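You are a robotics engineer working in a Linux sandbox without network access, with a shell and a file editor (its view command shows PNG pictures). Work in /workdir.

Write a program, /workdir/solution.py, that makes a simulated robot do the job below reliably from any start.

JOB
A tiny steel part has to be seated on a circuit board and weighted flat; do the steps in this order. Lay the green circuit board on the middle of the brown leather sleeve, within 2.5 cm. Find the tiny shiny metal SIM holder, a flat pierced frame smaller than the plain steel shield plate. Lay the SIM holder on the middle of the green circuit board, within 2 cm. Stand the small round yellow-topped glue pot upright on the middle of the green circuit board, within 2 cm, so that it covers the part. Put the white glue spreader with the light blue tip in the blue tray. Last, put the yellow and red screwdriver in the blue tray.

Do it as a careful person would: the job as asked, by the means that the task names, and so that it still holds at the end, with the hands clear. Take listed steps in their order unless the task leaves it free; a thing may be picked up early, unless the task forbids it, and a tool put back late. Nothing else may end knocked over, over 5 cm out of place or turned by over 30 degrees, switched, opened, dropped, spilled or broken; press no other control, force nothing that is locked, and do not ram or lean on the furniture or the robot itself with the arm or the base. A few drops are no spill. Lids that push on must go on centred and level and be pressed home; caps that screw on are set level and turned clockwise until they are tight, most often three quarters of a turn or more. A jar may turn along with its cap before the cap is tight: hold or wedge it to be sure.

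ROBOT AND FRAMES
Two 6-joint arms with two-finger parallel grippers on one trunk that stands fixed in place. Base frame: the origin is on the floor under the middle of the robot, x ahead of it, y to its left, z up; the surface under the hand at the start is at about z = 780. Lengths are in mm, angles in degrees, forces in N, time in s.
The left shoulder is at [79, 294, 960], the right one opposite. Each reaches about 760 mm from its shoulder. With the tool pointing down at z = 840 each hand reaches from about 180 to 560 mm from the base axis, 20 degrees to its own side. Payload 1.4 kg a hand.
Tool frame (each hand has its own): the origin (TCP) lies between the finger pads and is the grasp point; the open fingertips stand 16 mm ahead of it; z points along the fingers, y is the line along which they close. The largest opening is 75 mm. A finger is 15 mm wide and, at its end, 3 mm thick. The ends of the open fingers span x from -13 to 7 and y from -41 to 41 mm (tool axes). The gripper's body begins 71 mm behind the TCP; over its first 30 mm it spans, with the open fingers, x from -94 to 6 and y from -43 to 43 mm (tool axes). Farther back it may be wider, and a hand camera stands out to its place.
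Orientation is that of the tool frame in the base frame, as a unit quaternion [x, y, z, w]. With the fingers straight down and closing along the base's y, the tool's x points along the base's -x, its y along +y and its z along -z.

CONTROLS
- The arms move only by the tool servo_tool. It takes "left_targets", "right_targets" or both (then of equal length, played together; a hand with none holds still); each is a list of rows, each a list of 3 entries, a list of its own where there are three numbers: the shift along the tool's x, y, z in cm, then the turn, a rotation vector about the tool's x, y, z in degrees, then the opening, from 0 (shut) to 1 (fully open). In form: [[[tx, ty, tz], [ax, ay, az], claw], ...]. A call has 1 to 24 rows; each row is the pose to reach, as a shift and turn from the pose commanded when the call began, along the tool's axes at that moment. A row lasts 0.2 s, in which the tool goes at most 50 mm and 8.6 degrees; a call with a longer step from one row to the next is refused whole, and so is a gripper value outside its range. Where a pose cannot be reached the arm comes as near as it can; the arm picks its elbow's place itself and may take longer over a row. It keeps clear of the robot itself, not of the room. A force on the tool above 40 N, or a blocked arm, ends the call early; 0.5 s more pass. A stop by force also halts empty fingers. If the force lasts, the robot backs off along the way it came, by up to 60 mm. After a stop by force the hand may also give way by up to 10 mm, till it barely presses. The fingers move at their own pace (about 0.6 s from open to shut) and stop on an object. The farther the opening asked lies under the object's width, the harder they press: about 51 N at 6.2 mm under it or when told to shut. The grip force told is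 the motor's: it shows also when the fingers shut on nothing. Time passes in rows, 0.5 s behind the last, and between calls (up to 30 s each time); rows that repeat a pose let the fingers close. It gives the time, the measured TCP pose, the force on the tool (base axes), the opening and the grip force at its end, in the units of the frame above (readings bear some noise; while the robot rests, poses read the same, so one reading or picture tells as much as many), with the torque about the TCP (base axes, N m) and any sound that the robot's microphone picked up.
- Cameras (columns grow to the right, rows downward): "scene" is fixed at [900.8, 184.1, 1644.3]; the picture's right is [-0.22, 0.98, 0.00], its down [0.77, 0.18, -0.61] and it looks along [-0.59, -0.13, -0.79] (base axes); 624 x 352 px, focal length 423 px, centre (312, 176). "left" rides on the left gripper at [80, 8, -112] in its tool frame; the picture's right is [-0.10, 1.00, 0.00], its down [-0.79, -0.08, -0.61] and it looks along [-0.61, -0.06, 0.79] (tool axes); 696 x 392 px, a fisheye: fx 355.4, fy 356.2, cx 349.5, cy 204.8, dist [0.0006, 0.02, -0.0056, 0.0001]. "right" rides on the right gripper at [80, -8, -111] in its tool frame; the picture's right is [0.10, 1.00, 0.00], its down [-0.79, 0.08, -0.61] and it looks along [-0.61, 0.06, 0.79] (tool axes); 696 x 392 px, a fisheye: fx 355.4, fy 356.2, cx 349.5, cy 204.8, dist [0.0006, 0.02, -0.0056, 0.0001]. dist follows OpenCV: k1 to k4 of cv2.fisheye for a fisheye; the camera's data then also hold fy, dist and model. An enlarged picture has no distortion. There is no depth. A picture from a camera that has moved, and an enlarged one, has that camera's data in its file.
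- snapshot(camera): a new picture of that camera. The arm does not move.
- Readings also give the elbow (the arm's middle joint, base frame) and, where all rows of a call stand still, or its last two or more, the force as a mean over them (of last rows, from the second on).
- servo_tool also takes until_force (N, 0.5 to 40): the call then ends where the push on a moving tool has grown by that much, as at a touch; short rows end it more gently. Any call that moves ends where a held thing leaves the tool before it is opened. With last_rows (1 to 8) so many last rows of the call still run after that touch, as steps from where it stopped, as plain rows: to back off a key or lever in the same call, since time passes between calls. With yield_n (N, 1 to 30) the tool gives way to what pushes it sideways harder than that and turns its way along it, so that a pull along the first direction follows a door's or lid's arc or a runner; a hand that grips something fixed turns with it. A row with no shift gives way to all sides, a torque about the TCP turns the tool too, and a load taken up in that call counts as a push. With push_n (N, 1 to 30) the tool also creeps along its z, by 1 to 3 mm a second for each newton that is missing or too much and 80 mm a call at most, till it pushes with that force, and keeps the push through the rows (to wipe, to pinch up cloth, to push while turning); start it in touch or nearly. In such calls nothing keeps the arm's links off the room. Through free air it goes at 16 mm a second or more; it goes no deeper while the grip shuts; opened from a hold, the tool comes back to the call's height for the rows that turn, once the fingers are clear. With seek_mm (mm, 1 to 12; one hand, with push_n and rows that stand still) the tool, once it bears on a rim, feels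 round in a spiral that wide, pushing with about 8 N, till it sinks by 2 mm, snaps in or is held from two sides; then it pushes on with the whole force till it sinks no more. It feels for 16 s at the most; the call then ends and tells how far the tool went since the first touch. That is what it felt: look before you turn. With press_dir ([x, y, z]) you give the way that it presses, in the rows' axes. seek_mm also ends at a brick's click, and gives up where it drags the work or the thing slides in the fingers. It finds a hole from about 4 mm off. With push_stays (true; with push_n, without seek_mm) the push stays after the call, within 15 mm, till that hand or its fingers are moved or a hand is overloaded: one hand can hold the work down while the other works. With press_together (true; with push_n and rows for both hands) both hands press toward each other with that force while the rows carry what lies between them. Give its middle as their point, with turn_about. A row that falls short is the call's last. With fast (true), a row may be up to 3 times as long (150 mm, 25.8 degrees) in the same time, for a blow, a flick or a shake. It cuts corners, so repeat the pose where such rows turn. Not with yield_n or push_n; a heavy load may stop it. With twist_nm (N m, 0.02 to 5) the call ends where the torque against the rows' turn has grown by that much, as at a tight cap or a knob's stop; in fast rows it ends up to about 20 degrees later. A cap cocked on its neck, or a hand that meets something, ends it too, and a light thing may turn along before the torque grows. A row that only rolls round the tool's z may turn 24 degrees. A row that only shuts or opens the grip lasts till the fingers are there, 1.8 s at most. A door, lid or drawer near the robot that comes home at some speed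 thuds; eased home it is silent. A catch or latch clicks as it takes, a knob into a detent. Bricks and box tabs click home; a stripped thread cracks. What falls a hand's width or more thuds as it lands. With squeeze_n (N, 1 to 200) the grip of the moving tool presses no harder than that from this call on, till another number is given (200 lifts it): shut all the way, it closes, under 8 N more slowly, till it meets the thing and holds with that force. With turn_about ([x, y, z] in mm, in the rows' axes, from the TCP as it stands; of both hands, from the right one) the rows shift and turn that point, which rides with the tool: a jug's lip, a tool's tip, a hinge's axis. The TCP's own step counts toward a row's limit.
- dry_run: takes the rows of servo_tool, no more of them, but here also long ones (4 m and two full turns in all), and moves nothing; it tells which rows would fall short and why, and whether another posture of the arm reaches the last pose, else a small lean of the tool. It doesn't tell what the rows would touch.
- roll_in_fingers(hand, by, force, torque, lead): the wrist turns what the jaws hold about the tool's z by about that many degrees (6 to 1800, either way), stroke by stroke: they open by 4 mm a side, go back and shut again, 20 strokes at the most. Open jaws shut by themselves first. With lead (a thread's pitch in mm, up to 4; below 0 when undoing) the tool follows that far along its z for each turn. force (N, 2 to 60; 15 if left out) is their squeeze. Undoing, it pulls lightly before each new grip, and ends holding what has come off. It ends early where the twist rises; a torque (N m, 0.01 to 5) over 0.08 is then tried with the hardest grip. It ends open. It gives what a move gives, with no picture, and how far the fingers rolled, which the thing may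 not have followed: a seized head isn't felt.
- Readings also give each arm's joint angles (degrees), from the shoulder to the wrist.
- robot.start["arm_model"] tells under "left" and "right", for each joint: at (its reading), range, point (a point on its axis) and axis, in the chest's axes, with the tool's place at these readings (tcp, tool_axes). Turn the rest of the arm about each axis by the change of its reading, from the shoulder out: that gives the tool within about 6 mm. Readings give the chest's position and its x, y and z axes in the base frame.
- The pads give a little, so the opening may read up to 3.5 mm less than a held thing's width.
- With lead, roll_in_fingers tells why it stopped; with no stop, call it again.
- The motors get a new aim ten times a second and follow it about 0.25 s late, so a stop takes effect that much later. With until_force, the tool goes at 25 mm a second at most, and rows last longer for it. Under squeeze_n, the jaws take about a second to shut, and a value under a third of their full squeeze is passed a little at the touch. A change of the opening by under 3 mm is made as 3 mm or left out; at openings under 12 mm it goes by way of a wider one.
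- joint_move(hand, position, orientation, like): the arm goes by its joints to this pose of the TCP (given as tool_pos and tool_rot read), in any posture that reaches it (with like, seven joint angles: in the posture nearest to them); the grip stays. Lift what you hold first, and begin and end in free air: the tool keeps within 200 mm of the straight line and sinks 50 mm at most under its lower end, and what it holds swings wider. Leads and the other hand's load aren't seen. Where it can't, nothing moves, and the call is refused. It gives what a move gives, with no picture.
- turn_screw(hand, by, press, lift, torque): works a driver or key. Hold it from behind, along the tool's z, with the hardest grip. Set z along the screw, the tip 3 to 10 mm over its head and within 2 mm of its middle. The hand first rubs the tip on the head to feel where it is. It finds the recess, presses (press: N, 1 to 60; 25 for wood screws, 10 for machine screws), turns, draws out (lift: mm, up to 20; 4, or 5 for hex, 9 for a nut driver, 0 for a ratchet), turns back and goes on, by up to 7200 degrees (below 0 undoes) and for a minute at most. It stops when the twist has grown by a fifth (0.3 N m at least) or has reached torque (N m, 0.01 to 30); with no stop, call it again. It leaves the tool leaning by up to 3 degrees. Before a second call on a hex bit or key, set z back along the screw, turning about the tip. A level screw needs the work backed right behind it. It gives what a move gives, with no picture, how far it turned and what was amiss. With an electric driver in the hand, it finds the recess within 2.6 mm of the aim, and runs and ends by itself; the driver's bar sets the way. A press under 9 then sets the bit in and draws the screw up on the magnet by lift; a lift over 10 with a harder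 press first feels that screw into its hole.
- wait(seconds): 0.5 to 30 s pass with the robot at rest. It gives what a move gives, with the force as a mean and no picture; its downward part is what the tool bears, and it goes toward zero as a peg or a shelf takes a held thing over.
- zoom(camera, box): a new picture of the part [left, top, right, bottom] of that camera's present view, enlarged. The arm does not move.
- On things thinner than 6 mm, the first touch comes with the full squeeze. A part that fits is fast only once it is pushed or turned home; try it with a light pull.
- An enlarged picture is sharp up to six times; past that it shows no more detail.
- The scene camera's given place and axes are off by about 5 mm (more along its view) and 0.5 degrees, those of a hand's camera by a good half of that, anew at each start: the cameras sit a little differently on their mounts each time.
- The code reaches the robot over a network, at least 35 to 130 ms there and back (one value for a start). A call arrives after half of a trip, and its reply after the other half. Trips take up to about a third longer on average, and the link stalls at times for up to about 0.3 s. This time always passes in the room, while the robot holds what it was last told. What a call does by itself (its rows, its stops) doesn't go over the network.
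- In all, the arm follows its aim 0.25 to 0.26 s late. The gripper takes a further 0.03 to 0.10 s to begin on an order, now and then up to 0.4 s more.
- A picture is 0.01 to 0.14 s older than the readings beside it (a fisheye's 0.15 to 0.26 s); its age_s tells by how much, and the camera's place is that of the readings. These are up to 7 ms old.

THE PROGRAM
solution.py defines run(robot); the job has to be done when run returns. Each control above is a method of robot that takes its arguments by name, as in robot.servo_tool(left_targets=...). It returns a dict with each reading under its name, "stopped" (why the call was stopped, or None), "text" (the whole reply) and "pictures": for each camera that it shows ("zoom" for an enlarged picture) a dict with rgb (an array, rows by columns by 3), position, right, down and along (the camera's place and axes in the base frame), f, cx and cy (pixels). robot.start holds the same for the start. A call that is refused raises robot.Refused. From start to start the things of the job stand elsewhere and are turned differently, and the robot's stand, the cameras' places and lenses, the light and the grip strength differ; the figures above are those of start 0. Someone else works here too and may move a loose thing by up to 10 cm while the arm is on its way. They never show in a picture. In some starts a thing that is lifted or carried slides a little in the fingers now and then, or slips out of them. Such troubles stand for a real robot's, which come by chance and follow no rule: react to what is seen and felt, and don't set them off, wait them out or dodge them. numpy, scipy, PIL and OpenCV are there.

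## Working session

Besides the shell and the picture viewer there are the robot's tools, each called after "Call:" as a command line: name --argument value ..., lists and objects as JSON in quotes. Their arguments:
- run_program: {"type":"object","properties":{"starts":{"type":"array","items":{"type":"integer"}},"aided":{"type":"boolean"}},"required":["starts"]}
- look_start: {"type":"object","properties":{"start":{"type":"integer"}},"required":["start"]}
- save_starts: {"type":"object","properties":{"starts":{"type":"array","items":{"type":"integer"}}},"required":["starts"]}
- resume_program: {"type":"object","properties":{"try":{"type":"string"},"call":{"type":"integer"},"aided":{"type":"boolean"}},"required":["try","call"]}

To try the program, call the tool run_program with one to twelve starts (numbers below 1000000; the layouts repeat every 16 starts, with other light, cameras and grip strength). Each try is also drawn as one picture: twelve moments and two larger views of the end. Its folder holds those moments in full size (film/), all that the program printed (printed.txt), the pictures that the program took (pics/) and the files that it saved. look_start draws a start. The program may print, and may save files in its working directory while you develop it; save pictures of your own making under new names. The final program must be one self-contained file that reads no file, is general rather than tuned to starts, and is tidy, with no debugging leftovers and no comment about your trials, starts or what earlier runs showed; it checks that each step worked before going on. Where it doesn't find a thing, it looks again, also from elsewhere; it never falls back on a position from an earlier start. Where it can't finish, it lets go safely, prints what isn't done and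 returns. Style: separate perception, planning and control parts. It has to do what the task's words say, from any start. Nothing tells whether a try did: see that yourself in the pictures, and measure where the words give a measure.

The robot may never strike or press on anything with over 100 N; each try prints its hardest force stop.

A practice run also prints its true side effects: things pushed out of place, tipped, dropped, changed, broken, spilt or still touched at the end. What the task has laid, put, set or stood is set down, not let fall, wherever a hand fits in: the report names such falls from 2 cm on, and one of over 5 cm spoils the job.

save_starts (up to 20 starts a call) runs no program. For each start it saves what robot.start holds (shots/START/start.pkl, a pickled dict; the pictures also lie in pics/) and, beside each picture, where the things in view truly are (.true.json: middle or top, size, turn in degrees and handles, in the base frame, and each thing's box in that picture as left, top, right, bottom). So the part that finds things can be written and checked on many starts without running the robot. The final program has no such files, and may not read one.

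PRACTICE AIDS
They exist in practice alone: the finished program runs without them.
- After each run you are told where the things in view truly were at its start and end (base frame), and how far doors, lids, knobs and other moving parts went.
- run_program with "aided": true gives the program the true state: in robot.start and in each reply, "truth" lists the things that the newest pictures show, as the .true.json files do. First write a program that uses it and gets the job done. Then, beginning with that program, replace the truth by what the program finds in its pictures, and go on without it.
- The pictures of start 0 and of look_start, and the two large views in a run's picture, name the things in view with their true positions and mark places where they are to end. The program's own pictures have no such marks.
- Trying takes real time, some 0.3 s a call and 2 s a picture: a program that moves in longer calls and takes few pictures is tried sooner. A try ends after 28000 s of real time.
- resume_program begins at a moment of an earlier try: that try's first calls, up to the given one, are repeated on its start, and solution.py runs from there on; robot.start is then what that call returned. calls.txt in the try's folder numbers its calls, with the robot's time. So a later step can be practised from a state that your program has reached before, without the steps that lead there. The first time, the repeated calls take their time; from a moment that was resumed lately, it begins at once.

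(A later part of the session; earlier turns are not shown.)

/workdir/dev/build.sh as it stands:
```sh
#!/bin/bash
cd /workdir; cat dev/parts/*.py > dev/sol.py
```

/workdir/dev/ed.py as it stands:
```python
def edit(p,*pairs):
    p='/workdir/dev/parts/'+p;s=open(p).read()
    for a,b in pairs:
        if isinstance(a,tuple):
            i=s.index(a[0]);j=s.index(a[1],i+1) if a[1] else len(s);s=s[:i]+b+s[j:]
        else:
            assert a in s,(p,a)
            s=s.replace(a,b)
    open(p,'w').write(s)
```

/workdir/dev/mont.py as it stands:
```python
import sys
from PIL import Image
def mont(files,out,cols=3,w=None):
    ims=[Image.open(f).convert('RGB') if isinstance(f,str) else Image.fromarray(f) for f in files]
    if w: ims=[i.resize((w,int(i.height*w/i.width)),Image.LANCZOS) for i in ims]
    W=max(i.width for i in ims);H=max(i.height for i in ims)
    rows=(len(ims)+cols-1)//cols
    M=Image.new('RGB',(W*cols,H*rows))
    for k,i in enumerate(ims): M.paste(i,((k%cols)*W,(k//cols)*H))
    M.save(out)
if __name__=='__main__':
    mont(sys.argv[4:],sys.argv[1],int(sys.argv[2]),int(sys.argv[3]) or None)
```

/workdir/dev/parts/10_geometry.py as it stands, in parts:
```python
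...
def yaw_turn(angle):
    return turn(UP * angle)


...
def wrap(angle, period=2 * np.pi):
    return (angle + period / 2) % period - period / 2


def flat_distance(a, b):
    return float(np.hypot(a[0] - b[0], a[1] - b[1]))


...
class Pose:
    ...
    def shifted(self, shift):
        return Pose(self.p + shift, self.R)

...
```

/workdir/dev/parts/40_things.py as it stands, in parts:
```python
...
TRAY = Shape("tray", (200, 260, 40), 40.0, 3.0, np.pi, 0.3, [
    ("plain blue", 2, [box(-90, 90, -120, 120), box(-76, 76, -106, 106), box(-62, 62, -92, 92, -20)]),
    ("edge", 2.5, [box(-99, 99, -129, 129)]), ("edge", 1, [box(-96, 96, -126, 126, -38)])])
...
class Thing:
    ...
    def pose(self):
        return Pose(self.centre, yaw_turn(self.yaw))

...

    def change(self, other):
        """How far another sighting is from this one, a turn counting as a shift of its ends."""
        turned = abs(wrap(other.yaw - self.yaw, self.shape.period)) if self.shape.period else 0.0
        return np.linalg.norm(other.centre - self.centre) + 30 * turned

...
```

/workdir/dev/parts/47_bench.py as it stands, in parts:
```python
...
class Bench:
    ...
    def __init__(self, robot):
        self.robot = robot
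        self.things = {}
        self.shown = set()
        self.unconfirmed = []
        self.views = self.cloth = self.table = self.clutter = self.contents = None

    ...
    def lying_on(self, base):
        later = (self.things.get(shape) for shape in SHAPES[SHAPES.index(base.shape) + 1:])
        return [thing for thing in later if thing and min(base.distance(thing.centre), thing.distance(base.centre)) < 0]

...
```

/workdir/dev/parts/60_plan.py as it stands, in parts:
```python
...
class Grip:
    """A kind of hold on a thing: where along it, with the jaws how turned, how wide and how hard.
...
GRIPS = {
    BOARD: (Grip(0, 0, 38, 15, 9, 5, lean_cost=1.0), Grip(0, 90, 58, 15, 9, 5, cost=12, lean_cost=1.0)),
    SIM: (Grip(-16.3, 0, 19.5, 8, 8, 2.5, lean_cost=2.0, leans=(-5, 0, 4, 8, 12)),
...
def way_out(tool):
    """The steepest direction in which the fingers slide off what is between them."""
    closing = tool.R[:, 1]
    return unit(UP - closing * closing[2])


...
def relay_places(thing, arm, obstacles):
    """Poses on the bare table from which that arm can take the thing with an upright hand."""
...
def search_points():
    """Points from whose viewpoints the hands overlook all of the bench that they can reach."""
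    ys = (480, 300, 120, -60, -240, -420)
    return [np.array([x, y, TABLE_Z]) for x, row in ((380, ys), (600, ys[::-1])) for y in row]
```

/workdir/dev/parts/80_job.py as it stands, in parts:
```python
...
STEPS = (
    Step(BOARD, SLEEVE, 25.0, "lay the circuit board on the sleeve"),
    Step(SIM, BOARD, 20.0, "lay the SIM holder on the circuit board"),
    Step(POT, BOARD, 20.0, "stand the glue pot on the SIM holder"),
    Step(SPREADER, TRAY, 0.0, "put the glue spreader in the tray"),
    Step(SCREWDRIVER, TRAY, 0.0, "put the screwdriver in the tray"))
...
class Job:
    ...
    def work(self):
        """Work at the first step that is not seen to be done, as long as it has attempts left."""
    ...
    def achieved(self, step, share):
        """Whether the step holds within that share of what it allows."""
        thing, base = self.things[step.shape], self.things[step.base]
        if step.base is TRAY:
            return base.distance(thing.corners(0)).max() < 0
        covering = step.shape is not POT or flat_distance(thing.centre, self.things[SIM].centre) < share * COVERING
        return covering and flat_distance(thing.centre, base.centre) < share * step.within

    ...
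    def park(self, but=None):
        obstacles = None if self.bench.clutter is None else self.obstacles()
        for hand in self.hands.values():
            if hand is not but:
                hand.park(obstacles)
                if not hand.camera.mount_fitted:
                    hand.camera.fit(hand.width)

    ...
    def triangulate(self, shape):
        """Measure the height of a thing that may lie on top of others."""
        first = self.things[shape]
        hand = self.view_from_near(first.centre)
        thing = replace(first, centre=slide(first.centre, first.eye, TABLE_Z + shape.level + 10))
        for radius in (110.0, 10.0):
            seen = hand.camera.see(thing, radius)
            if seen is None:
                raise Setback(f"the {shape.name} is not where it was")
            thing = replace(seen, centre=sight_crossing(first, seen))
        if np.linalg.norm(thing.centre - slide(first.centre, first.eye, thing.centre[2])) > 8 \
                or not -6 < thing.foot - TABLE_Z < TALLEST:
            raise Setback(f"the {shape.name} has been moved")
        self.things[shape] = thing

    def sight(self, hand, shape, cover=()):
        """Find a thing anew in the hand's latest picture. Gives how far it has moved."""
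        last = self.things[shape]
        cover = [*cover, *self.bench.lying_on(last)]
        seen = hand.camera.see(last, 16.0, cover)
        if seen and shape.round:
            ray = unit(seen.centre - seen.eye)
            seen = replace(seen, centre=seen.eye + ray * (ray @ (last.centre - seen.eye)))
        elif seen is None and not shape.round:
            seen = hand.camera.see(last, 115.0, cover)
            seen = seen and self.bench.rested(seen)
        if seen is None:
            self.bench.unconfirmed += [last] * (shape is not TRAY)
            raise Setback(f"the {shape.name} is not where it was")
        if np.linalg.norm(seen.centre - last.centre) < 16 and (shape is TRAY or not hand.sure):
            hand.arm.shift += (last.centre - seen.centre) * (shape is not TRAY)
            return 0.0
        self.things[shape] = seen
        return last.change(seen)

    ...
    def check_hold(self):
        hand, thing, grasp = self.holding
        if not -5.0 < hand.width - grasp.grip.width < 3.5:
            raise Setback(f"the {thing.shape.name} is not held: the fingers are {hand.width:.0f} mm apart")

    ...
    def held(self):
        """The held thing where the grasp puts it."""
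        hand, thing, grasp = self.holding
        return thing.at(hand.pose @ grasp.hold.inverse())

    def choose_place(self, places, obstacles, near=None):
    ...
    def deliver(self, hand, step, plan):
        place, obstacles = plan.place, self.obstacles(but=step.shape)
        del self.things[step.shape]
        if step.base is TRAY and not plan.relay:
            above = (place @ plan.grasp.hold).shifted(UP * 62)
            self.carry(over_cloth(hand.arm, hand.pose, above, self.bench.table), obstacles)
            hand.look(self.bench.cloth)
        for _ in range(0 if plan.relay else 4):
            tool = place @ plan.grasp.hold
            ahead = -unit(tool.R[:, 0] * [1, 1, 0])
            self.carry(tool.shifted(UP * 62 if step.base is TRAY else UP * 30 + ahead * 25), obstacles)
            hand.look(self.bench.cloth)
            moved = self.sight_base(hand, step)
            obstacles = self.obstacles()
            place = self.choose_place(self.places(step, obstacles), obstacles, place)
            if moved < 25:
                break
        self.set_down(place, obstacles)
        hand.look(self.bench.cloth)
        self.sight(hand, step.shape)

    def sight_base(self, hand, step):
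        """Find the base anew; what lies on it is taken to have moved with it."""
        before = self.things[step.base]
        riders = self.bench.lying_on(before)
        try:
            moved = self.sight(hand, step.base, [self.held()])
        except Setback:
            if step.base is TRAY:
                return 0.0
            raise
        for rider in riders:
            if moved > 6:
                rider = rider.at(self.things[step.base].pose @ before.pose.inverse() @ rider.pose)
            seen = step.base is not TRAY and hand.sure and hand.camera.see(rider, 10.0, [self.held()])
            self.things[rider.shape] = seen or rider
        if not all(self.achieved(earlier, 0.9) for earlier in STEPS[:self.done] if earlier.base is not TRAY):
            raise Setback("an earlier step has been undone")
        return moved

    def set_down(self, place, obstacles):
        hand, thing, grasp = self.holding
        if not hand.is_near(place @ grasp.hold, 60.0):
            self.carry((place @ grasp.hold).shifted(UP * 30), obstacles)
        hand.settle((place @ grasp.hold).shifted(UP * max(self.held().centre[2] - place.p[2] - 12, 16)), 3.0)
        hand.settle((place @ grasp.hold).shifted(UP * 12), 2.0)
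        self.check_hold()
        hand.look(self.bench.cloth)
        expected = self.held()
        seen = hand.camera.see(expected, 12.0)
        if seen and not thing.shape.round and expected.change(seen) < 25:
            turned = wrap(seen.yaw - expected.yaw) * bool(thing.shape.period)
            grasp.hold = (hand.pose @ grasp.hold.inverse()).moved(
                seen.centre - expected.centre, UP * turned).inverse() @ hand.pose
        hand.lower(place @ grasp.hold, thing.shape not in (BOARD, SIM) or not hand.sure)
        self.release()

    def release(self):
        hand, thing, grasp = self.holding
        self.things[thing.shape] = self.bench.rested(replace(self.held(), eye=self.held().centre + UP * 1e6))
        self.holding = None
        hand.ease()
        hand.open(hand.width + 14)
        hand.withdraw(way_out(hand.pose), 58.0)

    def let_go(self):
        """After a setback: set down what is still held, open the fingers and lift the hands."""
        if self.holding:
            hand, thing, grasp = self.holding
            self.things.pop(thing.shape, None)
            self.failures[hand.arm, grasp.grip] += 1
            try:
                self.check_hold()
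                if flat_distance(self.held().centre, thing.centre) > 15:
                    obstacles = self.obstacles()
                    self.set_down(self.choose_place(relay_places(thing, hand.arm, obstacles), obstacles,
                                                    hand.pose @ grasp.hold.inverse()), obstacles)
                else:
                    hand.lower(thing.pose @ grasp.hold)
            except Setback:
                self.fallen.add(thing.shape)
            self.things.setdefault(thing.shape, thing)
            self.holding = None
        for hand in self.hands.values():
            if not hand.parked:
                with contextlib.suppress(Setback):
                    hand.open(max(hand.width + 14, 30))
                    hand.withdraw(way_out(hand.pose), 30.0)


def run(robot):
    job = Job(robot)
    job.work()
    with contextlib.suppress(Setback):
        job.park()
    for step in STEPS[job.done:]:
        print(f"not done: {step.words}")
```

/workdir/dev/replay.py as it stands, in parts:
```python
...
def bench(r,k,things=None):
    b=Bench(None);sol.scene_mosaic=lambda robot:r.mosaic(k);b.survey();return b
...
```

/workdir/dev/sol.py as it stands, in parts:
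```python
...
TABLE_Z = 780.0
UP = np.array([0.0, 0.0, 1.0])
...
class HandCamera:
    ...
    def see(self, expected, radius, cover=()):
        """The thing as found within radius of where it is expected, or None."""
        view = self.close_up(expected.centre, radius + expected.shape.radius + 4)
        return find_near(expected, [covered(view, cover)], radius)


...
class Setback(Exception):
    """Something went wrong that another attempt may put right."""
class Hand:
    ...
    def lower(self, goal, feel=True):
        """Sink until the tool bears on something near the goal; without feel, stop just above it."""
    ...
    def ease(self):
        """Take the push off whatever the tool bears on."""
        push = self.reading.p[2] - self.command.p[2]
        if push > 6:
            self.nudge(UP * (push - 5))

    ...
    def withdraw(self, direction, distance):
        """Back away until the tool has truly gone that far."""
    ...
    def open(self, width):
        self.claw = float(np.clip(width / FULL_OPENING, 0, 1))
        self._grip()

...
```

```bash
cd /workdir; ls runs | tail -8; f=$(ls -d runs/*017*60* 2>/dev/null | head -1); echo $f; grep -nE "shut|withdraw|!!|let_go|plan|review" $f/trace.txt | cut -c1-190 | head -40
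```

```text
016_start40
016_start42
016_start43
017_start48
017_start50
017_start55
017_start57
017_start60
runs/017_start60
6:25 3s/97 review ======== done 0
7:25 3s/97 plan left cost 0 relay False tilt 0 spin 0 w38 place [505.5 175.4 786. ]
11:29 39s/137 plan left cost -22 relay False tilt 0 spin 0 w38 place [505.5 175.4 786. ]
16:35 46s/150 pick !! Setback('the circuit board has been moved')
17:41 54s/159 withdraw 5 p[470.8 403.4 849.4] lag[-3.3 -0.7 -8.8] F[ 1  0 -3] w69.9 f0.1
18:41 54s/159 let_go --------
23:64 58s/179 review ======== done 0
24:64 58s/179 plan left cost 0 relay False tilt 0 spin 0 w38 place [505.5 175.4 786. ]
28:68 68s/193 plan left cost -22 relay False tilt 0 spin 0 w38 place [505.5 175.4 786. ]
37:88 91s/231 shut 2 p[517.3 341.5 795.9] lag[ 1.8 -0.9 11.8] F[2 1 4] w37.4 f13.7
38:95 98s/252 withdraw 7 p[517.4 341.9 818.5] lag[-3.2 -0.1 -9.5] F[ 2  0 -2] w37.1 f13.2
39:96 100s/256 travel !! Setback('stopped in row 6 (left hand): the held thing left the tool; the commanded pose is now the measured one')
40:96 100s/256 deliver !! Setback('stopped in row 6 (left hand): the held thing left the tool; the commanded pose is now the measured one')
41:102 107s/265 withdraw 5 p[511.2 294.2 855.5] lag[-2.5  0.2 -8. ] F[ 1  0 -2] w38.3 f0.0
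42:102 107s/265 let_go --------
47:125 111s/288 review ======== done 0
48:125 111s/288 plan left cost 12 relay False tilt 0 spin 0 w58 place [505.5 175.4 786. ]
52:129 125s/304 plan left cost -7 relay False tilt 0 spin 0 w58 place [505.5 175.4 786. ]
61:146 145s/333 shut 2 p[508.  312.3 795.8] lag[ 1.6 -1.3 11.2] F[4 0 4] w57.4 f12.1
62:153 153s/347 withdraw !! Setback('stopped in row 2 (left hand): the held thing left the tool; the commanded pose is now the measured one')
63:153 153s/347 pick !! Setback('stopped in row 2 (left hand): the held thing left the tool; the commanded pose is now the measured one')
64:158 158s/352 withdraw 4 p[507.6 312.4 833.2] lag[-2.1 -1.  -9.1] F[ 0  0 -2] w54.2 f0.0
65:158 158s/352 let_go --------
70:181 162s/367 review ======== done 0
71:181 162s/367 plan left cost 23 relay False tilt 0 spin 0 w38 place [505.5 175.4 786. ]
75:185 173s/379 plan left cost -2 relay False tilt 0 spin 0 w38 place [505.5 175.4 786. ]
84:209 200s/411 shut 2 p[509.1 313.4 795.7] lag[ 1.9 -0.2 11. ] F[ 3 -1  5] w37.1 f13.0
85:216 207s/424 withdraw 7 p[505.6 313.8 818.1] lag[-4.5  0.1 -9.3] F[-8 -1 -2] w37.1 f13.0
86:217 209s/427 travel !! Setback('stopped in row 5 (left hand): the held thing left the tool; the commanded pose is now the measured one')
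87:217 209s/427 deliver !! Setback('stopped in row 5 (left hand): the held thing left the tool; the commanded pose is now the measured one')
88:221 213s/431 withdraw 3 p[507.4 271.7 850.6] lag[-5.   0.8 -8.6] F[-2  0 -2] w36.8 f0.0
89:221 213s/431 let_go --------
94:244 218s/446 review ======== done 0
95:244 218s/446 plan left cost 33 relay False tilt 0 spin 0 w58 place [505.5 175.4 786. ]
99:248 229s/462 plan left cost 10 relay False tilt 0 spin 0 w58 place [505.5 175.4 786. ]
108:267 250s/489 shut 2 p[507.  294.9 795.6] lag[ 0.4  1.6 12.1] F[-4  0  4] w57.1 f14.3
109:275 258s/506 withdraw 8 p[505.7 294.6 816. ] lag[-4.9  1.  -9.9] F[ 2  0 -2] w57.1 f13.0
118:292 277s/539 withdraw 4 p[504.1 176.6 848.7] lag[-1.8 -1.3 -8.5] F[ 4 -2 -1] w71.3 f0.1
126:318 284s/558 review ======== done 1
127:318 284s/558 plan left cost 46 relay False tilt 25 spin 0 w16 place [502.8 177.  789. ]
```

```bash
cd /workdir; cat > /tmp/e.py <<'EOF'
import sys; sys.path.insert(0,'/workdir/dev')
from ed import edit
edit('80_job.py',
(("        if seen is None:\n            self.bench.unconfirmed += [last]","        self.things[shape] = seen\n        return last.change(seen)"),
'''        if seen is None:
            self.bench.missed.append(last)
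            raise Setback(f"the {shape.name} is not where it was")
        if not hand.sure and np.linalg.norm(seen.centre - last.centre) < 16:
            hand.arm.shift += last.centre - seen.centre
            return 0.0
'''),
(("    def sight_base(self, hand, step):","    def set_down("),
'''    def sight_tray(self, hand):
        """Take note if the tray has been moved. Gives how far."""
        last = self.things[TRAY]
        cover = [self.held(), *self.bench.lying_on(last)]
        seen = hand.camera.see(last, 16.0, cover) or hand.camera.see(last, 115.0, cover)
        if seen is None or flat_distance(seen.centre, last.centre) < 16:
            return 0.0
        self.bench.move(last, seen)
        return last.change(seen)

    def sight_base(self, hand, shape):
        """Find the thing that is to be built on anew, with what lies on it. Gives how far it has moved."""
        before = self.things[shape]
        riders = self.bench.lying_on(before)
        moved = self.sight(hand, shape, [self.held()])
        for rider in riders:
            if moved > 6:
                rider = rider.carried(before, self.things[shape])
            seen = hand.sure and hand.camera.see(rider, 10.0, [self.held()])
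            self.things[rider.shape] = seen or rider
        if not all(self.achieved(earlier, 0.9) for earlier in STEPS[:self.done]):
            raise Setback("an earlier step has been undone")
        return moved

'''),
("moved = self.sight_base(hand, step)","moved = self.sight_tray(hand) if step.base is TRAY else self.sight_base(hand, step.base)"),
("        self.bench.move(last, seen)\n","""        for rider in self.bench.lying_on(last):
            self.things[rider.shape] = rider.carried(last, seen)
        self.things[TRAY] = seen
"""),
(("    def let_go(self):","def run(robot)"),
'''    def put_back(self):
        """Set the held thing down where it came from, or on the bare table nearby."""
        hand, thing, grasp = self.holding
        if flat_distance(self.held().centre, thing.centre) < 15:
            hand.lower(thing.pose @ grasp.hold)
            return
        obstacles = self.obstacles(but=thing.shape)
        places = relay_places(thing, hand.arm, obstacles)
        self.set_down(self.choose_place(places, obstacles, self.held().pose), obstacles)

    def let_go(self):
        """After a setback: set down what is still held, open the fingers and lift the hands."""
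        if self.holding:
            hand, thing, grasp = self.holding
            self.failures[hand.arm, grasp.grip] += 1
            with contextlib.suppress(Setback):
                self.check_hold()
                self.put_back()
        if self.holding:
            with contextlib.suppress(Setback):
                self.check_hold()
                hand.lower(hand.pose.shifted(UP * (TABLE_Z - self.held().foot)))
            self.fallen.add(thing.shape)
            self.things.setdefault(thing.shape, thing)
            self.holding = None
        for hand in self.hands.values():
            if not hand.parked:
                with contextlib.suppress(Setback):
                    hand.ease()
                    hand.open(max(hand.width + 14, 30))
                    hand.withdraw(way_out(hand.pose), 30.0)


'''),
)
edit('40_things.py',
('''    def change(self, other):''','''    def carried(self, before, after):
        """Where it is once what it lies on has gone from one sighting to the other."""
        turned = wrap(after.yaw - before.yaw, before.shape.period or 2 * np.pi)
        return replace(self, centre=after.centre + yaw_turn(turned) @ (self.centre - before.centre),
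                       yaw=self.yaw + turned)

    def change(self, other):'''))
edit('47_bench.py',("self.unconfirmed","self.missed"))
edit('60_plan.py',
("BOARD: (Grip(0, 0, 38, 15, 9, 5, lean_cost=1.0), Grip(0, 90, 58, 15, 9, 5, cost=12, lean_cost=1.0)),","BOARD: (Grip(0, 0, 38, 28, 9, 5, lean_cost=1.0), Grip(0, 90, 58, 28, 9, 5, cost=12, lean_cost=1.0)),"),
('''    ys = (480, 300, 120, -60, -240, -420)
    return [np.array([x, y, TABLE_Z]) for x, row in ((380, ys), (600, ys[::-1])) for y in row]''',
'''    ys = range(480, -481, -120)
    return [np.array([x, y, TABLE_Z]) for x, row in ((360, ys), (490, ys[::-1]), (620, ys)) for y in row]'''))
EOF
python3 /tmp/e.py; dev/build.sh; python3 -c "
import sys; sys.path.insert(0,'dev'); import sol"; cat solution.py
```

```text
import sys; sys.path.insert(0,'/workdir/dev')
import devlog
def run(robot): devlog.run(robot)
```

```bash
cd /workdir; cat > /tmp/e.py <<'EOF'
import sys; sys.path.insert(0,'/workdir/dev')
from ed import edit
edit('80_job.py',
('''            hand.lower(thing.pose @ grasp.hold)
            return
        obstacles = self.obstacles(but=thing.shape)
        places = relay_places(thing, hand.arm, obstacles)
        self.set_down(self.choose_place(places, obstacles, self.held().pose), obstacles)
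''','''            hand.lower(thing.pose @ grasp.hold)
            self.release()
        else:
            obstacles = self.obstacles(but=thing.shape)
            places = relay_places(thing, hand.arm, obstacles)
            self.set_down(self.choose_place(places, obstacles, self.held().pose), obstacles)
'''),
(("def run(robot)",None),'''def run(robot):
    job = Job(robot)
    try:
        job.work()
    except (robot.Refused, ArithmeticError, LookupError, ValueError, cv2.error) as error:
        print(f"cannot go on: {error!r}")
        job.let_go()
    with contextlib.suppress(Setback):
        job.park()
    for step in STEPS[job.done:]:
        print(f"not done: {step.words}")
'''))
EOF
python3 /tmp/e.py; dev/build.sh; python3 -c "
import numpy as np; print(np.linalg.LinAlgError.__mro__)
import sys; sys.path.insert(0,'dev'); import sol"
```

```text
(<class 'numpy.linalg.LinAlgError'>, <class 'ValueError'>, <class 'Exception'>, <class 'BaseException'>, <class 'object'>)
```

Call:
run_program --starts '[60,65,72,75,85,91]' --aided true

```text
start 60: the program ran to its end; ended at 476 s after 492 calls; force stops 0; side effects: none; picture: runs/018_start60/film.png
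truly, at the start (base frame, mm): green circuit board middle [467.0, 414.0, 781.0], turned 134.0 degrees; brown leather phone sleeve middle [507.0, 184.0, 782.0], turned 37.0 degrees; sim holder middle [532.0, 90.0, 781.0], turned -2.0 degrees; screen glue pot middle [406.0, 407.0, 786.0], turned -15.0 degrees; glue spreader middle [448.0, 6.0, 786.0], turned 68.0 degrees; parts tray top [470.0, -220.0, 783.0], turned 0.0 degrees; yellow and red screwdriver middle [738.0, 57.0, 808.0], turned -75.0 degrees; black circuit board middle [470.0, -150.0, 785.0], turned 5.0 degrees; parts tray middle [470.0, -220.0, 800.0], turned 0.0 degrees; spare phone battery middle [470.0, -270.0, 786.0], turned 2.0 degrees; mobile phone middle [647.0, -76.0, 784.0], turned 2.0 degrees; heating plate dial middle [636.0, 423.0, 811.0], turned to 0.0 degrees (shut 0.0, open 270.0); spare phone battery middle [650.0, -194.0, 782.0], turned -88.0 degrees
truly, at the end (base frame, mm): green circuit board middle [507.0, 181.0, 786.0], turned -144.0 degrees; brown leather phone sleeve middle [507.0, 184.0, 782.0], turned 37.0 degrees; screen glue pot middle [508.0, 181.0, 796.0], turned 151.0 degrees; glue spreader middle [523.0, -211.0, 790.0], turned 87.0 degrees; parts tray top [470.0, -220.0, 783.0], turned 0.0 degrees; yellow and red screwdriver middle [415.0, -261.0, 794.0], turned 90.0 degrees; spare phone battery middle [470.0, -270.0, 786.0], turned 2.0 degrees; parts tray middle [470.0, -220.0, 800.0], turned 0.0 degrees; black circuit board middle [470.0, -150.0, 785.0], turned 5.0 degrees
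truly, parts that move: heating plate dial turns from 0 (shut) to 270 (open) degrees: 0 at the start, 0 to 0 on the way, 0 at the end; charger start key slides from 0 (shut) to 2 (open) mm: -0 at the start, -0 to -0 on the way, -0 at the end; cell tester slider slides from 0 (shut) to 4 (open) mm: -0 at the start, -0 to -0 on the way, -0 at the end; tweezers upper leg turns from 0 (shut) to 3 (open) degrees: -0 at the start, -0 to -0 on the way, -0 at the end; remote list key slides from 0 (shut) to 1 (open) mm: -0 at the start, -0 to -0 on the way, -0 at the end; remote number seven key slides from 0 (shut) to 1 (open) mm: -0 at the start, -0 to -0 on the way, -0 at the end; remote number zero key slides from 0 (shut) to 1 (open) mm: -0 at the start, -0 to -0 on the way, -0 at the end; remote number four key slides from 0 (shut) to 1 (open) mm: -0 at the start, -0 to -0 on the way, -0 at the end
done: lay the circuit board on the sleeve
done: lay the SIM holder on the circuit board
setback: stopped in row 13 (left hand): the held thing left the tool; the commanded pose is now the measured one
done: stand the glue pot on the SIM holder
done: put the glue spreader in the tray
done: put the screwdriver in the tray

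start 65: the program ran to its end; ended at 534 s after 539 calls; force stops 0; side effects: none; picture: runs/018_start65/film.png
truly, at the start (base frame, mm): green circuit board middle [466.0, 322.0, 781.0], turned 158.0 degrees; brown leather phone sleeve middle [386.0, 213.0, 782.0], turned 18.0 degrees; sim holder middle [367.0, 87.0, 781.0], turned -174.0 degrees; screen glue pot middle [441.0, 401.0, 786.0], turned -42.0 degrees; glue spreader middle [321.0, -48.0, 786.0], turned 60.0 degrees; parts tray top [420.0, -270.0, 783.0], turned 0.0 degrees; yellow and red screwdriver middle [688.0, 7.0, 808.0], turned -75.0 degrees; black circuit board middle [420.0, -200.0, 785.0], turned 5.0 degrees; parts tray middle [420.0, -270.0, 800.0], turned 0.0 degrees; spare phone battery middle [420.0, -320.0, 786.0], turned 2.0 degrees; heating plate dial middle [586.0, 373.0, 811.0], turned to 0.0 degrees (shut 0.0, open 270.0); cell tester middle [605.0, 265.0, 794.0], turned -90.0 degrees; cell tester slider middle [623.0, 294.0, 807.0], slid to -0.0 (shut 0.0, open 4.0); mobile phone middle [597.0, -126.0, 784.0], turned 2.0 degrees; white corner bracket middle [595.0, 64.0, 781.0], turned -90.0 degrees; phone battery middle [645.0, 126.0, 786.0], turned -125.0 degrees
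truly, at the end (base frame, mm): green circuit board middle [386.0, 213.0, 786.0], turned -164.0 degrees; brown leather phone sleeve middle [386.0, 213.0, 782.0], turned 18.0 degrees; screen glue pot middle [386.0, 215.0, 796.0], turned -25.0 degrees; glue spreader middle [360.0, -218.0, 790.0], turned -91.0 degrees; parts tray top [418.0, -270.0, 783.0], turned 0.0 degrees; yellow and red screwdriver middle [474.0, -297.0, 794.0], turned 90.0 degrees; spare phone battery middle [419.0, -320.0, 786.0], turned 2.0 degrees; parts tray middle [418.0, -270.0, 800.0], turned 0.0 degrees; black circuit board middle [419.0, -200.0, 785.0], turned 5.0 degrees; charger start key middle [573.0, -363.0, 797.0], slid to -0.0 (shut 0.0, open 2.0)
truly, parts that move: heating plate dial turns from 0 (shut) to 270 (open) degrees: 0 at the start, 0 to 0 on the way, 0 at the end; cell tester slider slides from 0 (shut) to 4 (open) mm: -0 at the start, -0 to -0 on the way, -0 at the end; charger start key slides from 0 (shut) to 2 (open) mm: -0 at the start, -0 to -0 on the way, -0 at the end; remote list key slides from 0 (shut) to 1 (open) mm: -0 at the start, -0 to -0 on the way, -0 at the end; remote number zero key slides from 0 (shut) to 1 (open) mm: -0 at the start, -0 to -0 on the way, -0 at the end; remote number seven key slides from 0 (shut) to 1 (open) mm: -0 at the start, -0 to -0 on the way, -0 at the end; remote last key slides from 0 (shut) to 1 (open) mm: -0 at the start, -0 to -0 on the way, -0 at the end; remote number eight key slides from 0 (shut) to 1 (open) mm: -0 at the start, -0 to -0 on the way, -0 at the end
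done: lay the circuit board on the sleeve
done: lay the SIM holder on the circuit board
done: stand the glue pot on the SIM holder
done: put the glue spreader in the tray
setback: the screwdriver is not held: the fingers are 0 mm apart
done: put the screwdriver in the tray

start 72: the program ran to its end; ended at 423 s after 444 calls; force stops 0; side effects: none; picture: runs/018_start72/film.png
truly, at the start (base frame, mm): green circuit board middle [498.0, 355.0, 781.0], turned 104.0 degrees; brown leather phone sleeve middle [363.0, 122.0, 782.0], turned 0.0 degrees; sim holder middle [449.0, -27.0, 781.0], turned -56.0 degrees; screen glue pot middle [314.0, 228.0, 786.0], turned 70.0 degrees; glue spreader middle [443.0, 19.0, 786.0], turned -3.0 degrees; parts tray top [420.0, -270.0, 783.0], turned 0.0 degrees; yellow and red screwdriver middle [688.0, 7.0, 808.0], turned -75.0 degrees; black circuit board middle [420.0, -200.0, 785.0], turned 5.0 degrees; parts tray middle [420.0, -270.0, 800.0], turned 0.0 degrees; spare phone battery middle [420.0, -320.0, 786.0], turned 2.0 degrees; mobile phone middle [597.0, -126.0, 784.0], turned 2.0 degrees; white corner bracket middle [595.0, 63.0, 781.0], turned -90.0 degrees; heating plate dial middle [586.0, 373.0, 811.0], turned to 0.0 degrees (shut 0.0, open 270.0); spare phone battery middle [600.0, -244.0, 782.0], turned -88.0 degrees
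truly, at the end (base frame, mm): green circuit board middle [364.0, 121.0, 786.0], turned 0.0 degrees; brown leather phone sleeve middle [363.0, 122.0, 782.0], turned 0.0 degrees; screen glue pot middle [366.0, 122.0, 796.0], turned -66.0 degrees; glue spreader middle [360.0, -228.0, 790.0], turned 90.0 degrees; parts tray top [414.0, -269.0, 783.0], turned 1.0 degrees; yellow and red screwdriver middle [478.0, -298.0, 794.0], turned 93.0 degrees; spare phone battery middle [416.0, -319.0, 786.0], turned 3.0 degrees; parts tray middle [414.0, -269.0, 800.0], turned 1.0 degrees; black circuit board middle [415.0, -199.0, 785.0], turned 6.0 degrees; charger start key middle [573.0, -363.0, 797.0], slid to -0.0 (shut 0.0, open 2.0)
truly, parts that move: heating plate dial turns from 0 (shut) to 270 (open) degrees: 0 at the start, 0 to 0 on the way, 0 at the end; charger start key slides from 0 (shut) to 2 (open) mm: -0 at the start, -0 to -0 on the way, -0 at the end; cell tester slider slides from 0 (shut) to 4 (open) mm: -0 at the start, -0 to -0 on the way, -0 at the end; tweezers upper leg turns from 0 (shut) to 3 (open) degrees: -0 at the start, -0 to -0 on the way, -0 at the end; remote volume up key slides from 0 (shut) to 1 (open) mm: -0 at the start, -0 to -0 on the way, -0 at the end; remote back key slides from 0 (shut) to 1 (open) mm: -0 at the start, -0 to -0 on the way, -0 at the end; remote number zero key slides from 0 (shut) to 1 (open) mm: -0 at the start, -0 to -0 on the way, -0 at the end; remote last key slides from 0 (shut) to 1 (open) mm: -0 at the start, -0 to -0 on the way, -0 at the end
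done: lay the circuit board on the sleeve
done: lay the SIM holder on the circuit board
done: stand the glue pot on the SIM holder
done: put the glue spreader in the tray
done: put the screwdriver in the tray

start 75: the program ran to its end; ended at 836 s after 834 calls; force stops 0; side effects: none; picture: runs/018_start75/film.png
truly, at the start (base frame, mm): green circuit board middle [406.0, 300.0, 781.0], turned 176.0 degrees; brown leather phone sleeve middle [499.0, 127.0, 782.0], turned -82.0 degrees; sim holder middle [518.0, 11.0, 781.0], turned 90.0 degrees; screen glue pot middle [359.0, 243.0, 786.0], turned -2.0 degrees; glue spreader middle [318.0, -37.0, 786.0], turned 108.0 degrees; parts tray top [420.0, -270.0, 783.0], turned 0.0 degrees; yellow and red screwdriver middle [688.0, 7.0, 808.0], turned -75.0 degrees; black circuit board middle [420.0, -200.0, 785.0], turned 5.0 degrees; parts tray middle [420.0, -270.0, 800.0], turned 0.0 degrees; spare phone battery middle [420.0, -320.0, 786.0], turned 2.0 degrees; mobile phone middle [597.0, -126.0, 784.0], turned 2.0 degrees; spare phone battery middle [600.0, -244.0, 782.0], turned -88.0 degrees; heating plate dial middle [586.0, 373.0, 811.0], turned to 0.0 degrees (shut 0.0, open 270.0); white corner bracket middle [595.0, 63.0, 781.0], turned -90.0 degrees; charger start key middle [573.0, -363.0, 797.0], slid to -0.0 (shut 0.0, open 2.0); battery charger middle [635.0, -335.0, 799.0], turned -90.0 degrees
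truly, at the end (base frame, mm): green circuit board middle [499.0, 128.0, 786.0], turned -23.0 degrees; brown leather phone sleeve middle [499.0, 127.0, 782.0], turned -82.0 degrees; screen glue pot middle [498.0, 129.0, 796.0], turned 5.0 degrees; glue spreader middle [318.0, -37.0, 786.0], turned 108.0 degrees; parts tray top [420.0, -270.0, 783.0], turned 0.0 degrees; yellow and red screwdriver middle [688.0, 7.0, 808.0], turned -75.0 degrees; spare phone battery middle [420.0, -320.0, 786.0], turned 2.0 degrees; parts tray middle [420.0, -270.0, 800.0], turned 0.0 degrees; black circuit board middle [420.0, -200.0, 785.0], turned 5.0 degrees; heating plate dial middle [586.0, 373.0, 811.0], turned to 0.0 degrees (shut 0.0, open 270.0)
truly, parts that move: heating plate dial turns from 0 (shut) to 270 (open) degrees: 0 at the start, 0 to 0 on the way, 0 at the end; charger start key slides from 0 (shut) to 2 (open) mm: -0 at the start, -0 to -0 on the way, -0 at the end; cell tester slider slides from 0 (shut) to 4 (open) mm: -0 at the start, -0 to -0 on the way, -0 at the end; tweezers upper leg turns from 0 (shut) to 3 (open) degrees: -0 at the start, -0 to -0 on the way, -0 at the end; remote back key slides from 0 (shut) to 1 (open) mm: -0 at the start, -0 to -0 on the way, -0 at the end; remote list key slides from 0 (shut) to 1 (open) mm: -0 at the start, -0 to -0 on the way, -0 at the end; remote number seven key slides from 0 (shut) to 1 (open) mm: -0 at the start, -0 to -0 on the way, -0 at the end; remote number zero key slides from 0 (shut) to 1 (open) mm: -0 at the start, -0 to -0 on the way, -0 at the end
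setback: the circuit board is not where it was
done: lay the circuit board on the sleeve
setback: stopped in row 2 (left hand): the held thing left the tool; the commanded pose is now the measured one
done: lay the SIM holder on the circuit board
done: stand the glue pot on the SIM holder
setback: the glue spreader is not where it was
setback: the glue spreader is not where it was
setback: the glue spreader is not where it was
setback: the glue spreader is not where it was
setback: the glue spreader is not where it was
setback: the glue spreader is not where it was
setback: the glue spreader is not where it was
setback: the glue spreader is not where it was
not done: put the glue spreader in the tray
not done: put the screwdriver in the tray

start 85: the program ran to its end; ended at 447 s after 458 calls; force stops 0; side effects: none; picture: runs/018_start85/film.png
truly, at the start (base frame, mm): green circuit board middle [488.0, 354.0, 781.0], turned -10.0 degrees; brown leather phone sleeve middle [430.0, 220.0, 782.0], turned -68.0 degrees; sim holder middle [523.0, 116.0, 781.0], turned 69.0 degrees; screen glue pot middle [326.0, 351.0, 786.0], turned -50.0 degrees; glue spreader middle [314.0, -64.0, 786.0], turned 67.0 degrees; parts tray top [420.0, -270.0, 783.0], turned 0.0 degrees; yellow and red screwdriver middle [688.0, 7.0, 808.0], turned -75.0 degrees; black circuit board middle [420.0, -200.0, 785.0], turned 5.0 degrees; heating plate dial middle [586.0, 373.0, 811.0], turned to 0.0 degrees (shut 0.0, open 270.0); cell tester middle [605.0, 265.0, 794.0], turned -90.0 degrees; cell tester slider middle [623.0, 294.0, 807.0], slid to -0.0 (shut 0.0, open 4.0); parts tray middle [420.0, -270.0, 800.0], turned 0.0 degrees; white corner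 bracket middle [595.0, 64.0, 781.0], turned -90.0 degrees; phone battery middle [645.0, 126.0, 786.0], turned -125.0 degrees; spare phone battery middle [420.0, -320.0, 786.0], turned 2.0 degrees; triple-a cell middle [678.0, 265.0, 789.0], turned -90.0 degrees
truly, at the end (base frame, mm): green circuit board middle [430.0, 220.0, 786.0], turned -68.0 degrees; brown leather phone sleeve middle [430.0, 220.0, 782.0], turned -68.0 degrees; screen glue pot middle [430.0, 221.0, 796.0], turned -162.0 degrees; glue spreader middle [361.0, -258.0, 790.0], turned 89.0 degrees; parts tray top [417.0, -270.0, 783.0], turned 0.0 degrees; yellow and red screwdriver middle [483.0, -299.0, 794.0], turned 94.0 degrees; spare phone battery middle [418.0, -320.0, 786.0], turned 2.0 degrees; parts tray middle [417.0, -270.0, 800.0], turned 0.0 degrees; black circuit board middle [418.0, -200.0, 785.0], turned 5.0 degrees; charger start key middle [573.0, -363.0, 797.0], slid to -0.0 (shut 0.0, open 2.0)
truly, parts that move: heating plate dial turns from 0 (shut) to 270 (open) degrees: 0 at the start, 0 to 0 on the way, 0 at the end; cell tester slider slides from 0 (shut) to 4 (open) mm: -0 at the start, -0 to -0 on the way, -0 at the end; remote last key slides from 0 (shut) to 1 (open) mm: -0 at the start, -0 to -0 on the way, -0 at the end; remote number zero key slides from 0 (shut) to 1 (open) mm: -0 at the start, -0 to -0 on the way, -0 at the end; remote list key slides from 0 (shut) to 1 (open) mm: -0 at the start, -0 to -0 on the way, -0 at the end; charger start key slides from 0 (shut) to 2 (open) mm: -0 at the start, -0 to -0 on the way, -0 at the end; remote number seven key slides from 0 (shut) to 1 (open) mm: -0 at the start, -0 to -0 on the way, -0 at the end;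 remote number four key slides from 0 (shut) to 1 (open) mm: -0 at the start, -0 to -0 on the way, -0 at the end
done: lay the circuit board on the sleeve
done: lay the SIM holder on the circuit board
done: stand the glue pot on the SIM holder
done: put the glue spreader in the tray
done: put the screwdriver in the tray

start 91: the program ran to its end; ended at 505 s after 539 calls; force stops 0; side effects: none; picture: runs/018_start91/film.png
truly, at the start (base frame, mm): green circuit board middle [406.0, 300.0, 781.0], turned 176.0 degrees; brown leather phone sleeve middle [499.0, 127.0, 782.0], turned -82.0 degrees; sim holder middle [518.0, 11.0, 781.0], turned 90.0 degrees; screen glue pot middle [359.0, 243.0, 786.0], turned -2.0 degrees; glue spreader middle [318.0, -37.0, 786.0], turned 108.0 degrees; parts tray top [420.0, -270.0, 783.0], turned 0.0 degrees; yellow and red screwdriver middle [688.0, 7.0, 808.0], turned -75.0 degrees; black circuit board middle [420.0, -200.0, 785.0], turned 5.0 degrees; parts tray middle [420.0, -270.0, 800.0], turned 0.0 degrees; spare phone battery middle [420.0, -320.0, 786.0], turned 2.0 degrees; mobile phone middle [597.0, -126.0, 784.0], turned 2.0 degrees; white corner bracket middle [595.0, 64.0, 781.0], turned -90.0 degrees; remote last key middle [627.0, -30.0, 797.0], slid to -0.0 (shut 0.0, open 1.0); remote number zero key middle [625.0, -14.0, 797.0], slid to -0.0 (shut 0.0, open 1.0); heating plate dial middle [586.0, 373.0, 811.0], turned to 0.0 degrees (shut 0.0, open 270.0); remote list key middle [623.0, 2.0, 797.0], slid to -0.0 (shut 0.0, open 1.0)
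truly, at the end (base frame, mm): green circuit board middle [499.0, 123.0, 786.0], turned -113.0 degrees; brown leather phone sleeve middle [499.0, 127.0, 782.0], turned -82.0 degrees; screen glue pot middle [497.0, 122.0, 796.0], turned 4.0 degrees; glue spreader middle [477.0, -256.0, 790.0], turned 94.0 degrees; parts tray top [419.0, -270.0, 783.0], turned 0.0 degrees; yellow and red screwdriver middle [354.0, -298.0, 794.0], turned 90.0 degrees; spare phone battery middle [419.0, -320.0, 786.0], turned 2.0 degrees; parts tray middle [419.0, -270.0, 800.0], turned 0.0 degrees; black circuit board middle [419.0, -200.0, 785.0], turned 5.0 degrees; charger start key middle [573.0, -363.0, 797.0], slid to -0.0 (shut 0.0, open 2.0)
truly, parts that move: remote last key slides from 0 (shut) to 1 (open) mm: -0 at the start, -0 to -0 on the way, -0 at the end; remote number zero key slides from 0 (shut) to 1 (open) mm: -0 at the start, -0 to -0 on the way, -0 at the end; heating plate dial turns from 0 (shut) to 270 (open) degrees: 0 at the start, 0 to 0 on the way, 0 at the end; remote list key slides from 0 (shut) to 1 (open) mm: -0 at the start, -0 to -0 on the way, -0 at the end; charger start key slides from 0 (shut) to 2 (open) mm: -0 at the start, -0 to -0 on the way, -0 at the end; cell tester slider slides from 0 (shut) to 4 (open) mm: -0 at the start, -0 to -0 on the way, -0 at the end; tweezers upper leg turns from 0 (shut) to 3 (open) degrees: -0 at the start, -0 to -0 on the way, -0 at the end; remote number seven key slides from 0 (shut) to 1 (open) mm: -0 at the start, -0 to -0 on the way, -0 at the end
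done: lay the circuit board on the sleeve
setback: stopped in row 2 (left hand): the held thing left the tool; the commanded pose is now the measured one
done: lay the SIM holder on the circuit board
done: stand the glue pot on the SIM holder
done: put the glue spreader in the tray
done: put the screwdriver in the tray
```

```bash
cd /workdir; sed -n '/done 3/,$p' runs/018_start75/trace.txt | cut -c1-200 | head -45; echo; head -24 runs/018_start75/trace.txt | cut -c1-200; cat dev/lib.py
```

```text
376 346s/801 review ======== done 3
376 346s/801 plan right cost 20 relay False tilt 0 spin 0 w11 place [ 479.2 -237.3  792. ]
377 357s/813 travel 1 p[324.1 -40.4 863.5] lag[ 0.1 -1.1  3.5] F[-2 -2  1] w75.0 f0.0
379 359s/816 look right True d[ 6.   1.6 -0.1] E[-0.3  0.1 -0.8]
380 359s/818 see r16 spread [322.3 -32.4 789. ] y108 s0.84 T[318 -37 786] y108 t0 d[-0.9  4.7  0. ]
380 359s/818 plan right cost -2 relay False tilt 0 spin 0 w11 place [ 479.2 -237.3  792. ]
383 367s/828 settle 2 err[ 0.5 -0.2 -0.3] [0.2 0.2 0. ] lag[1.9 0.7 4.3]
385 368s/831 look right True d[6.6 0.9 0.4] E[-0.5  0.1 -1. ]
385 368s/832 see r16 spread [321.9 -31.4 789. ] y108 s0.79 T[318 -37 786] y108 t0 d[-0.4  0.9  0. ]
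386 370s/834 settle 1 err[ 0.7  0.3 -0.1] [-0.2 -0.2 -0.2] lag[2.4 1.2 3.6]
393 378s/845 lower 7 err[ 0.5 -0.2  1.2] [-0.1 -0.1 -0. ] p[323.2 -33.9 797.2] lag[ 3.4  0.8 11.9] F[-1 -1  4] w33.0 f0.1
395 379s/848 look right True d[6.2 1.3 0.4] E[-0.4  0.2 -1.1]
395 379s/848 touch 2.8
395 379s/849 see r16 None spread
395 379s/850 see r115 None spread
395 379s/850 pick !! Setback('the glue spreader is not where it was')
402 389s/862 withdraw 5 p[323.7 -34.6 821.5] lag[-2.7 -2.5 -7.3] F[ 0  0 -2] w47.0 f0.1
402 389s/862 let_go --------
403 395s/869 travel 1 p[ 227.5 -419.   978.8] lag[ 1.7 -0.9 -0.4] F[ 3 -1  2] w75.0 f0.0
427 395s/882 survey tray 0.59 sleeve 0.91 board 0.75 holder -1.00 pot 0.91 spread 0.84 screwd 0.95
427 395s/882 confirm True pot [503.3 130.8 802.5] y8 s0.91 T[498 129 796] y5 t2
427 395s/882 confirm True spread [323.2 -36.9 789. ] y108 s0.84 T[318 -37 786] y108 t0
427 395s/882 confirm True tray [ 423.  -266.8  820. ] y-1 s0.59 T[ 420 -270  800] y0 t0
427 395s/882 review ======== done 3
427 395s/883 plan right cost 17 relay False tilt 0 spin 0 w11 place [ 475.1 -252.3  792. ]
428 406s/891 travel 1 p[321.9 -40.6 863.8] lag[-2.1 -1.5  3.8] F[-2 -2  0] w75.0 f0.0
430 408s/893 look right True d[ 5.7  2.4 -1.2] E[-0.3  0.1 -0.8]
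431 408s/895 see r16 spread [322.3 -32.4 789. ] y108 s0.84 T[318 -37 786] y108 t0 d[-0.9  4.5  0. ]
431 408s/896 plan right cost -5 relay False tilt 0 spin 0 w11 place [ 475.1 -252.3  792. ]
435 418s/904 settle 2 err[1.2 0.4 1. ] [0.1 0.1 0.1] lag[2.8 1.2 5.3]
437 419s/906 look right True d[ 6.1  1.6 -1.2] E[-0.4  0.2 -0.9]
437 419s/907 see r16 spread [322.1 -31.8 789. ] y108 s0.81 T[318 -37 786] y108 t0 d[-0.2  0.6  0. ]
438 421s/909 settle 1 err[-0.5 -1.2  0.2] [-0.1  0.2  0.1] lag[ 2.  -0.   4.9]
446 429s/918 lower 8 err[ 0.   0.2 -0.7] [ 0.2 -0.  -0.2] p[322.8 -33.9 795.3] lag[ 2.   2.7 11.8] F[-2 -1  6] w32.0 f0.5
448 430s/921 look right True d[ 5.9  2.1 -0.6] E[-0.5  0.2 -1. ]
448 430s/921 touch 2.7
448 430s/921 see r16 None spread
448 430s/922 see r115 None spread
448 430s/922 pick !! Setback('the glue spreader is not where it was')
456 441s/935 withdraw 6 p[324.5 -32.4 824.5] lag[-1.3 -2.8 -6.7] F[ 0  0 -2] w46.0 f0.0
456 441s/935 let_go --------
457 446s/941 travel 1 p[ 228.5 -418.6  978.9] lag[ 2.8 -0.7 -0.6] F[ 2 -1  2] w75.0 f0.1
481 447s/954 survey tray 0.59 sleeve 0.91 board 0.75 holder -1.00 pot 0.91 spread -1.00 screwd 0.95
481 447s/954 confirm True pot [503.3 130.8 802.5] y8 s0.91 T[498 129 796] y5 t2
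481 447s/961 confirm False spread [322.1 -31.8 789. ] y108 s0.81 T[318 -37 786] y108 t0

2 1s/2 fit left True [  82.1   11.9 -106. ]
4 3s/6 fit right True [  78.    -6.1 -108.8]
27 3s/88 survey tray 0.59 sleeve 0.95 board 0.81 holder 0.68 pot 0.92 spread 0.85 screwd 0.95
27 3s/88 confirm True board [412.4 302.6 781. ] y176 s0.81 T[406 300 781] y176 t0
27 3s/88 confirm True sleeve [504.4 130.7 784.5] y98 s0.95 T[499 127 782] y-82 t0
27 3s/88 review ======== done 0
27 3s/88 plan left cost 0 relay False tilt 0 spin 0 w38 place [504.4 130.7 786. ]
28 38s/127 travel 1 p[415.7 303.7 865.8] lag[2.6 1.1 5.8] F[0 1 2] w75.0 f0.1
30 40s/131 look left True d[6.3 2.5 2.4] E[-3.3  1.3  0.7]
31 40s/132 see r16 board [412.6 302.6 781. ] y176 s0.82 T[406 300 781] y176 t0 d[0.2 0.  0. ]
31 40s/132 plan left cost -19 relay False tilt 0 spin 0 w38 place [504.4 130.7 786. ]
33 44s/138 settle 1 err[ 2.1 -0.7  4.3] [ 1.   0.2 -0.3] lag[ 3.6 -0.1  4.9]
35 45s/141 look left True d[6.1 1.4 2. ] E[-3.4  1.4  0.9]
36 45s/143 see r16 None board
36 45s/143 see r115 None board
36 45s/143 pick !! Setback('the circuit board is not where it was')
42 54s/154 withdraw 5 p[415.2 300.4 847. ] lag[-2.5 -0.5 -7.1] F[ 0 -1 -2] w70.0 f0.0
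42 54s/154 let_go --------
43 56s/158 travel 1 p[230.3 421.4 981. ] lag[ 4.2  0.  -1. ] F[2 0 2] w75.0 f0.1
67 57s/174 survey tray 0.58 sleeve 0.95 board -1.00 holder 0.68 pot 0.92 spread 0.85 screwd 0.95
67 57s/177 confirm True board [466.3 235.1 781. ] y177 s0.80 T[460 233 781] y177 t0
67 57s/177 confirm True sleeve [504.4 130.7 784.5] y98 s0.95 T[499 127 782] y-82 t0
67 57s/177 review ======== done 0
67 57s/177 plan left cost 12 relay False tilt 0 spin 0 w58 place [504.4 130.7 786. ]
import sys,pickle,json,glob,os,time;sys.path.insert(0,'/workdir/dev')
from sol import *; import sol
from mont import mont
np.set_printoptions(precision=1,suppress=True,linewidth=200)
SH={s.name:s for s in SHAPES}
class Run:
    def __init__(s,tag):
        s.dir=glob.glob(f'/workdir/runs/{tag}' if '_' in tag else f'/workdir/runs/{tag}_*')[0];s.calls,s.finds=pickle.load(open(s.dir+'/log.pkl','rb'))
        fs=sorted([f for f in glob.glob(s.dir+'/pics/*.png') if not os.path.basename(f).startswith('000')],key=lambda f:int(os.path.basename(f).split('_')[0]))
        s.pc=[c for c in s.calls if c[1] in('zoom','snapshot')];assert len(fs)==len(s.pc),(len(fs),len(s.pc))
        s.file={c[0]:f for c,f in zip(s.pc,fs)};s.call={c[0]:c for c in s.calls}
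    def pic(s,n):
        n=max(k for k in s.file if k<=n);f=s.file[n];p=json.load(open(f[:-3]+'json'));p['rgb']=cv2.imread(f)[...,::-1].copy();return p
    def snap(s,n): return max(c[0] for c in s.pc if c[0]<=n and c[1]=='snapshot')
    def view(s,f,whole=False):
        v=View(s.pic(s.snap(f['n']) if whole else f['n'])).placed(Pose(*f['pose']));v.gains=f['gains']
        v.hidden=gripper_mask(v,Pose(*f['mount']),f['width'],1.5 if v.dist is not None else .5)
        return covered(v,[Thing(SH[a],b,c) for a,b,c in f['cover']])
    def at(s,n): return [f for f in s.finds if f['n']==n]
    def mosaics(s):
        out=[]
        for c in s.pc:
            if c[2]['camera']=='scene':
                if c[1]=='snapshot': out.append([c[0]])
                else: out[-1].append(c[0])
        return out
    def mosaic(s,k=0):
        m=s.mosaics()[k];w=View(s.pic(m[0]));g=colour_gains(w.rgb);vs=[View(s.pic(n)).placed(w.pose) for n in m[1:]]
        for v in vs: v.gains=g
        return vs
def shown(v,t=None):
    im=np.clip(v.rgb*v.gains,0,255).astype(np.uint8)
    if v.hidden is not None: cv2.drawContours(im,cv2.findContours(v.hidden,cv2.RETR_LIST,cv2.CHAIN_APPROX_NONE)[0],-1,(255,0,255),1)
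    if t is not None:
        x,y=t.shape.size[:2]/2;o=np.array(box(-x,x,-y,y) if t.shape.period else circle(x))
        cv2.polylines(im,[v.project(t.pose.apply(along_path(o,3)[0])).clip(-5000,5000).astype(np.int32)],True,(0,255,0),1)
    return im
if __name__=='__main__':
    # lib.py run cols width n n n...
    r=Run(sys.argv[1]);ims=[]
    for n in map(int,sys.argv[4:]):
        f=r.at(n)
        if f: f=f[-1];ims.append(shown(r.view(f),f['found'] and Thing(SH[f['shape']],*f['found'])))
        else: ims.append(r.pic(n)['rgb'])
    mont(ims,'/tmp/a.png',int(sys.argv[2]),int(sys.argv[3]) or None)
```

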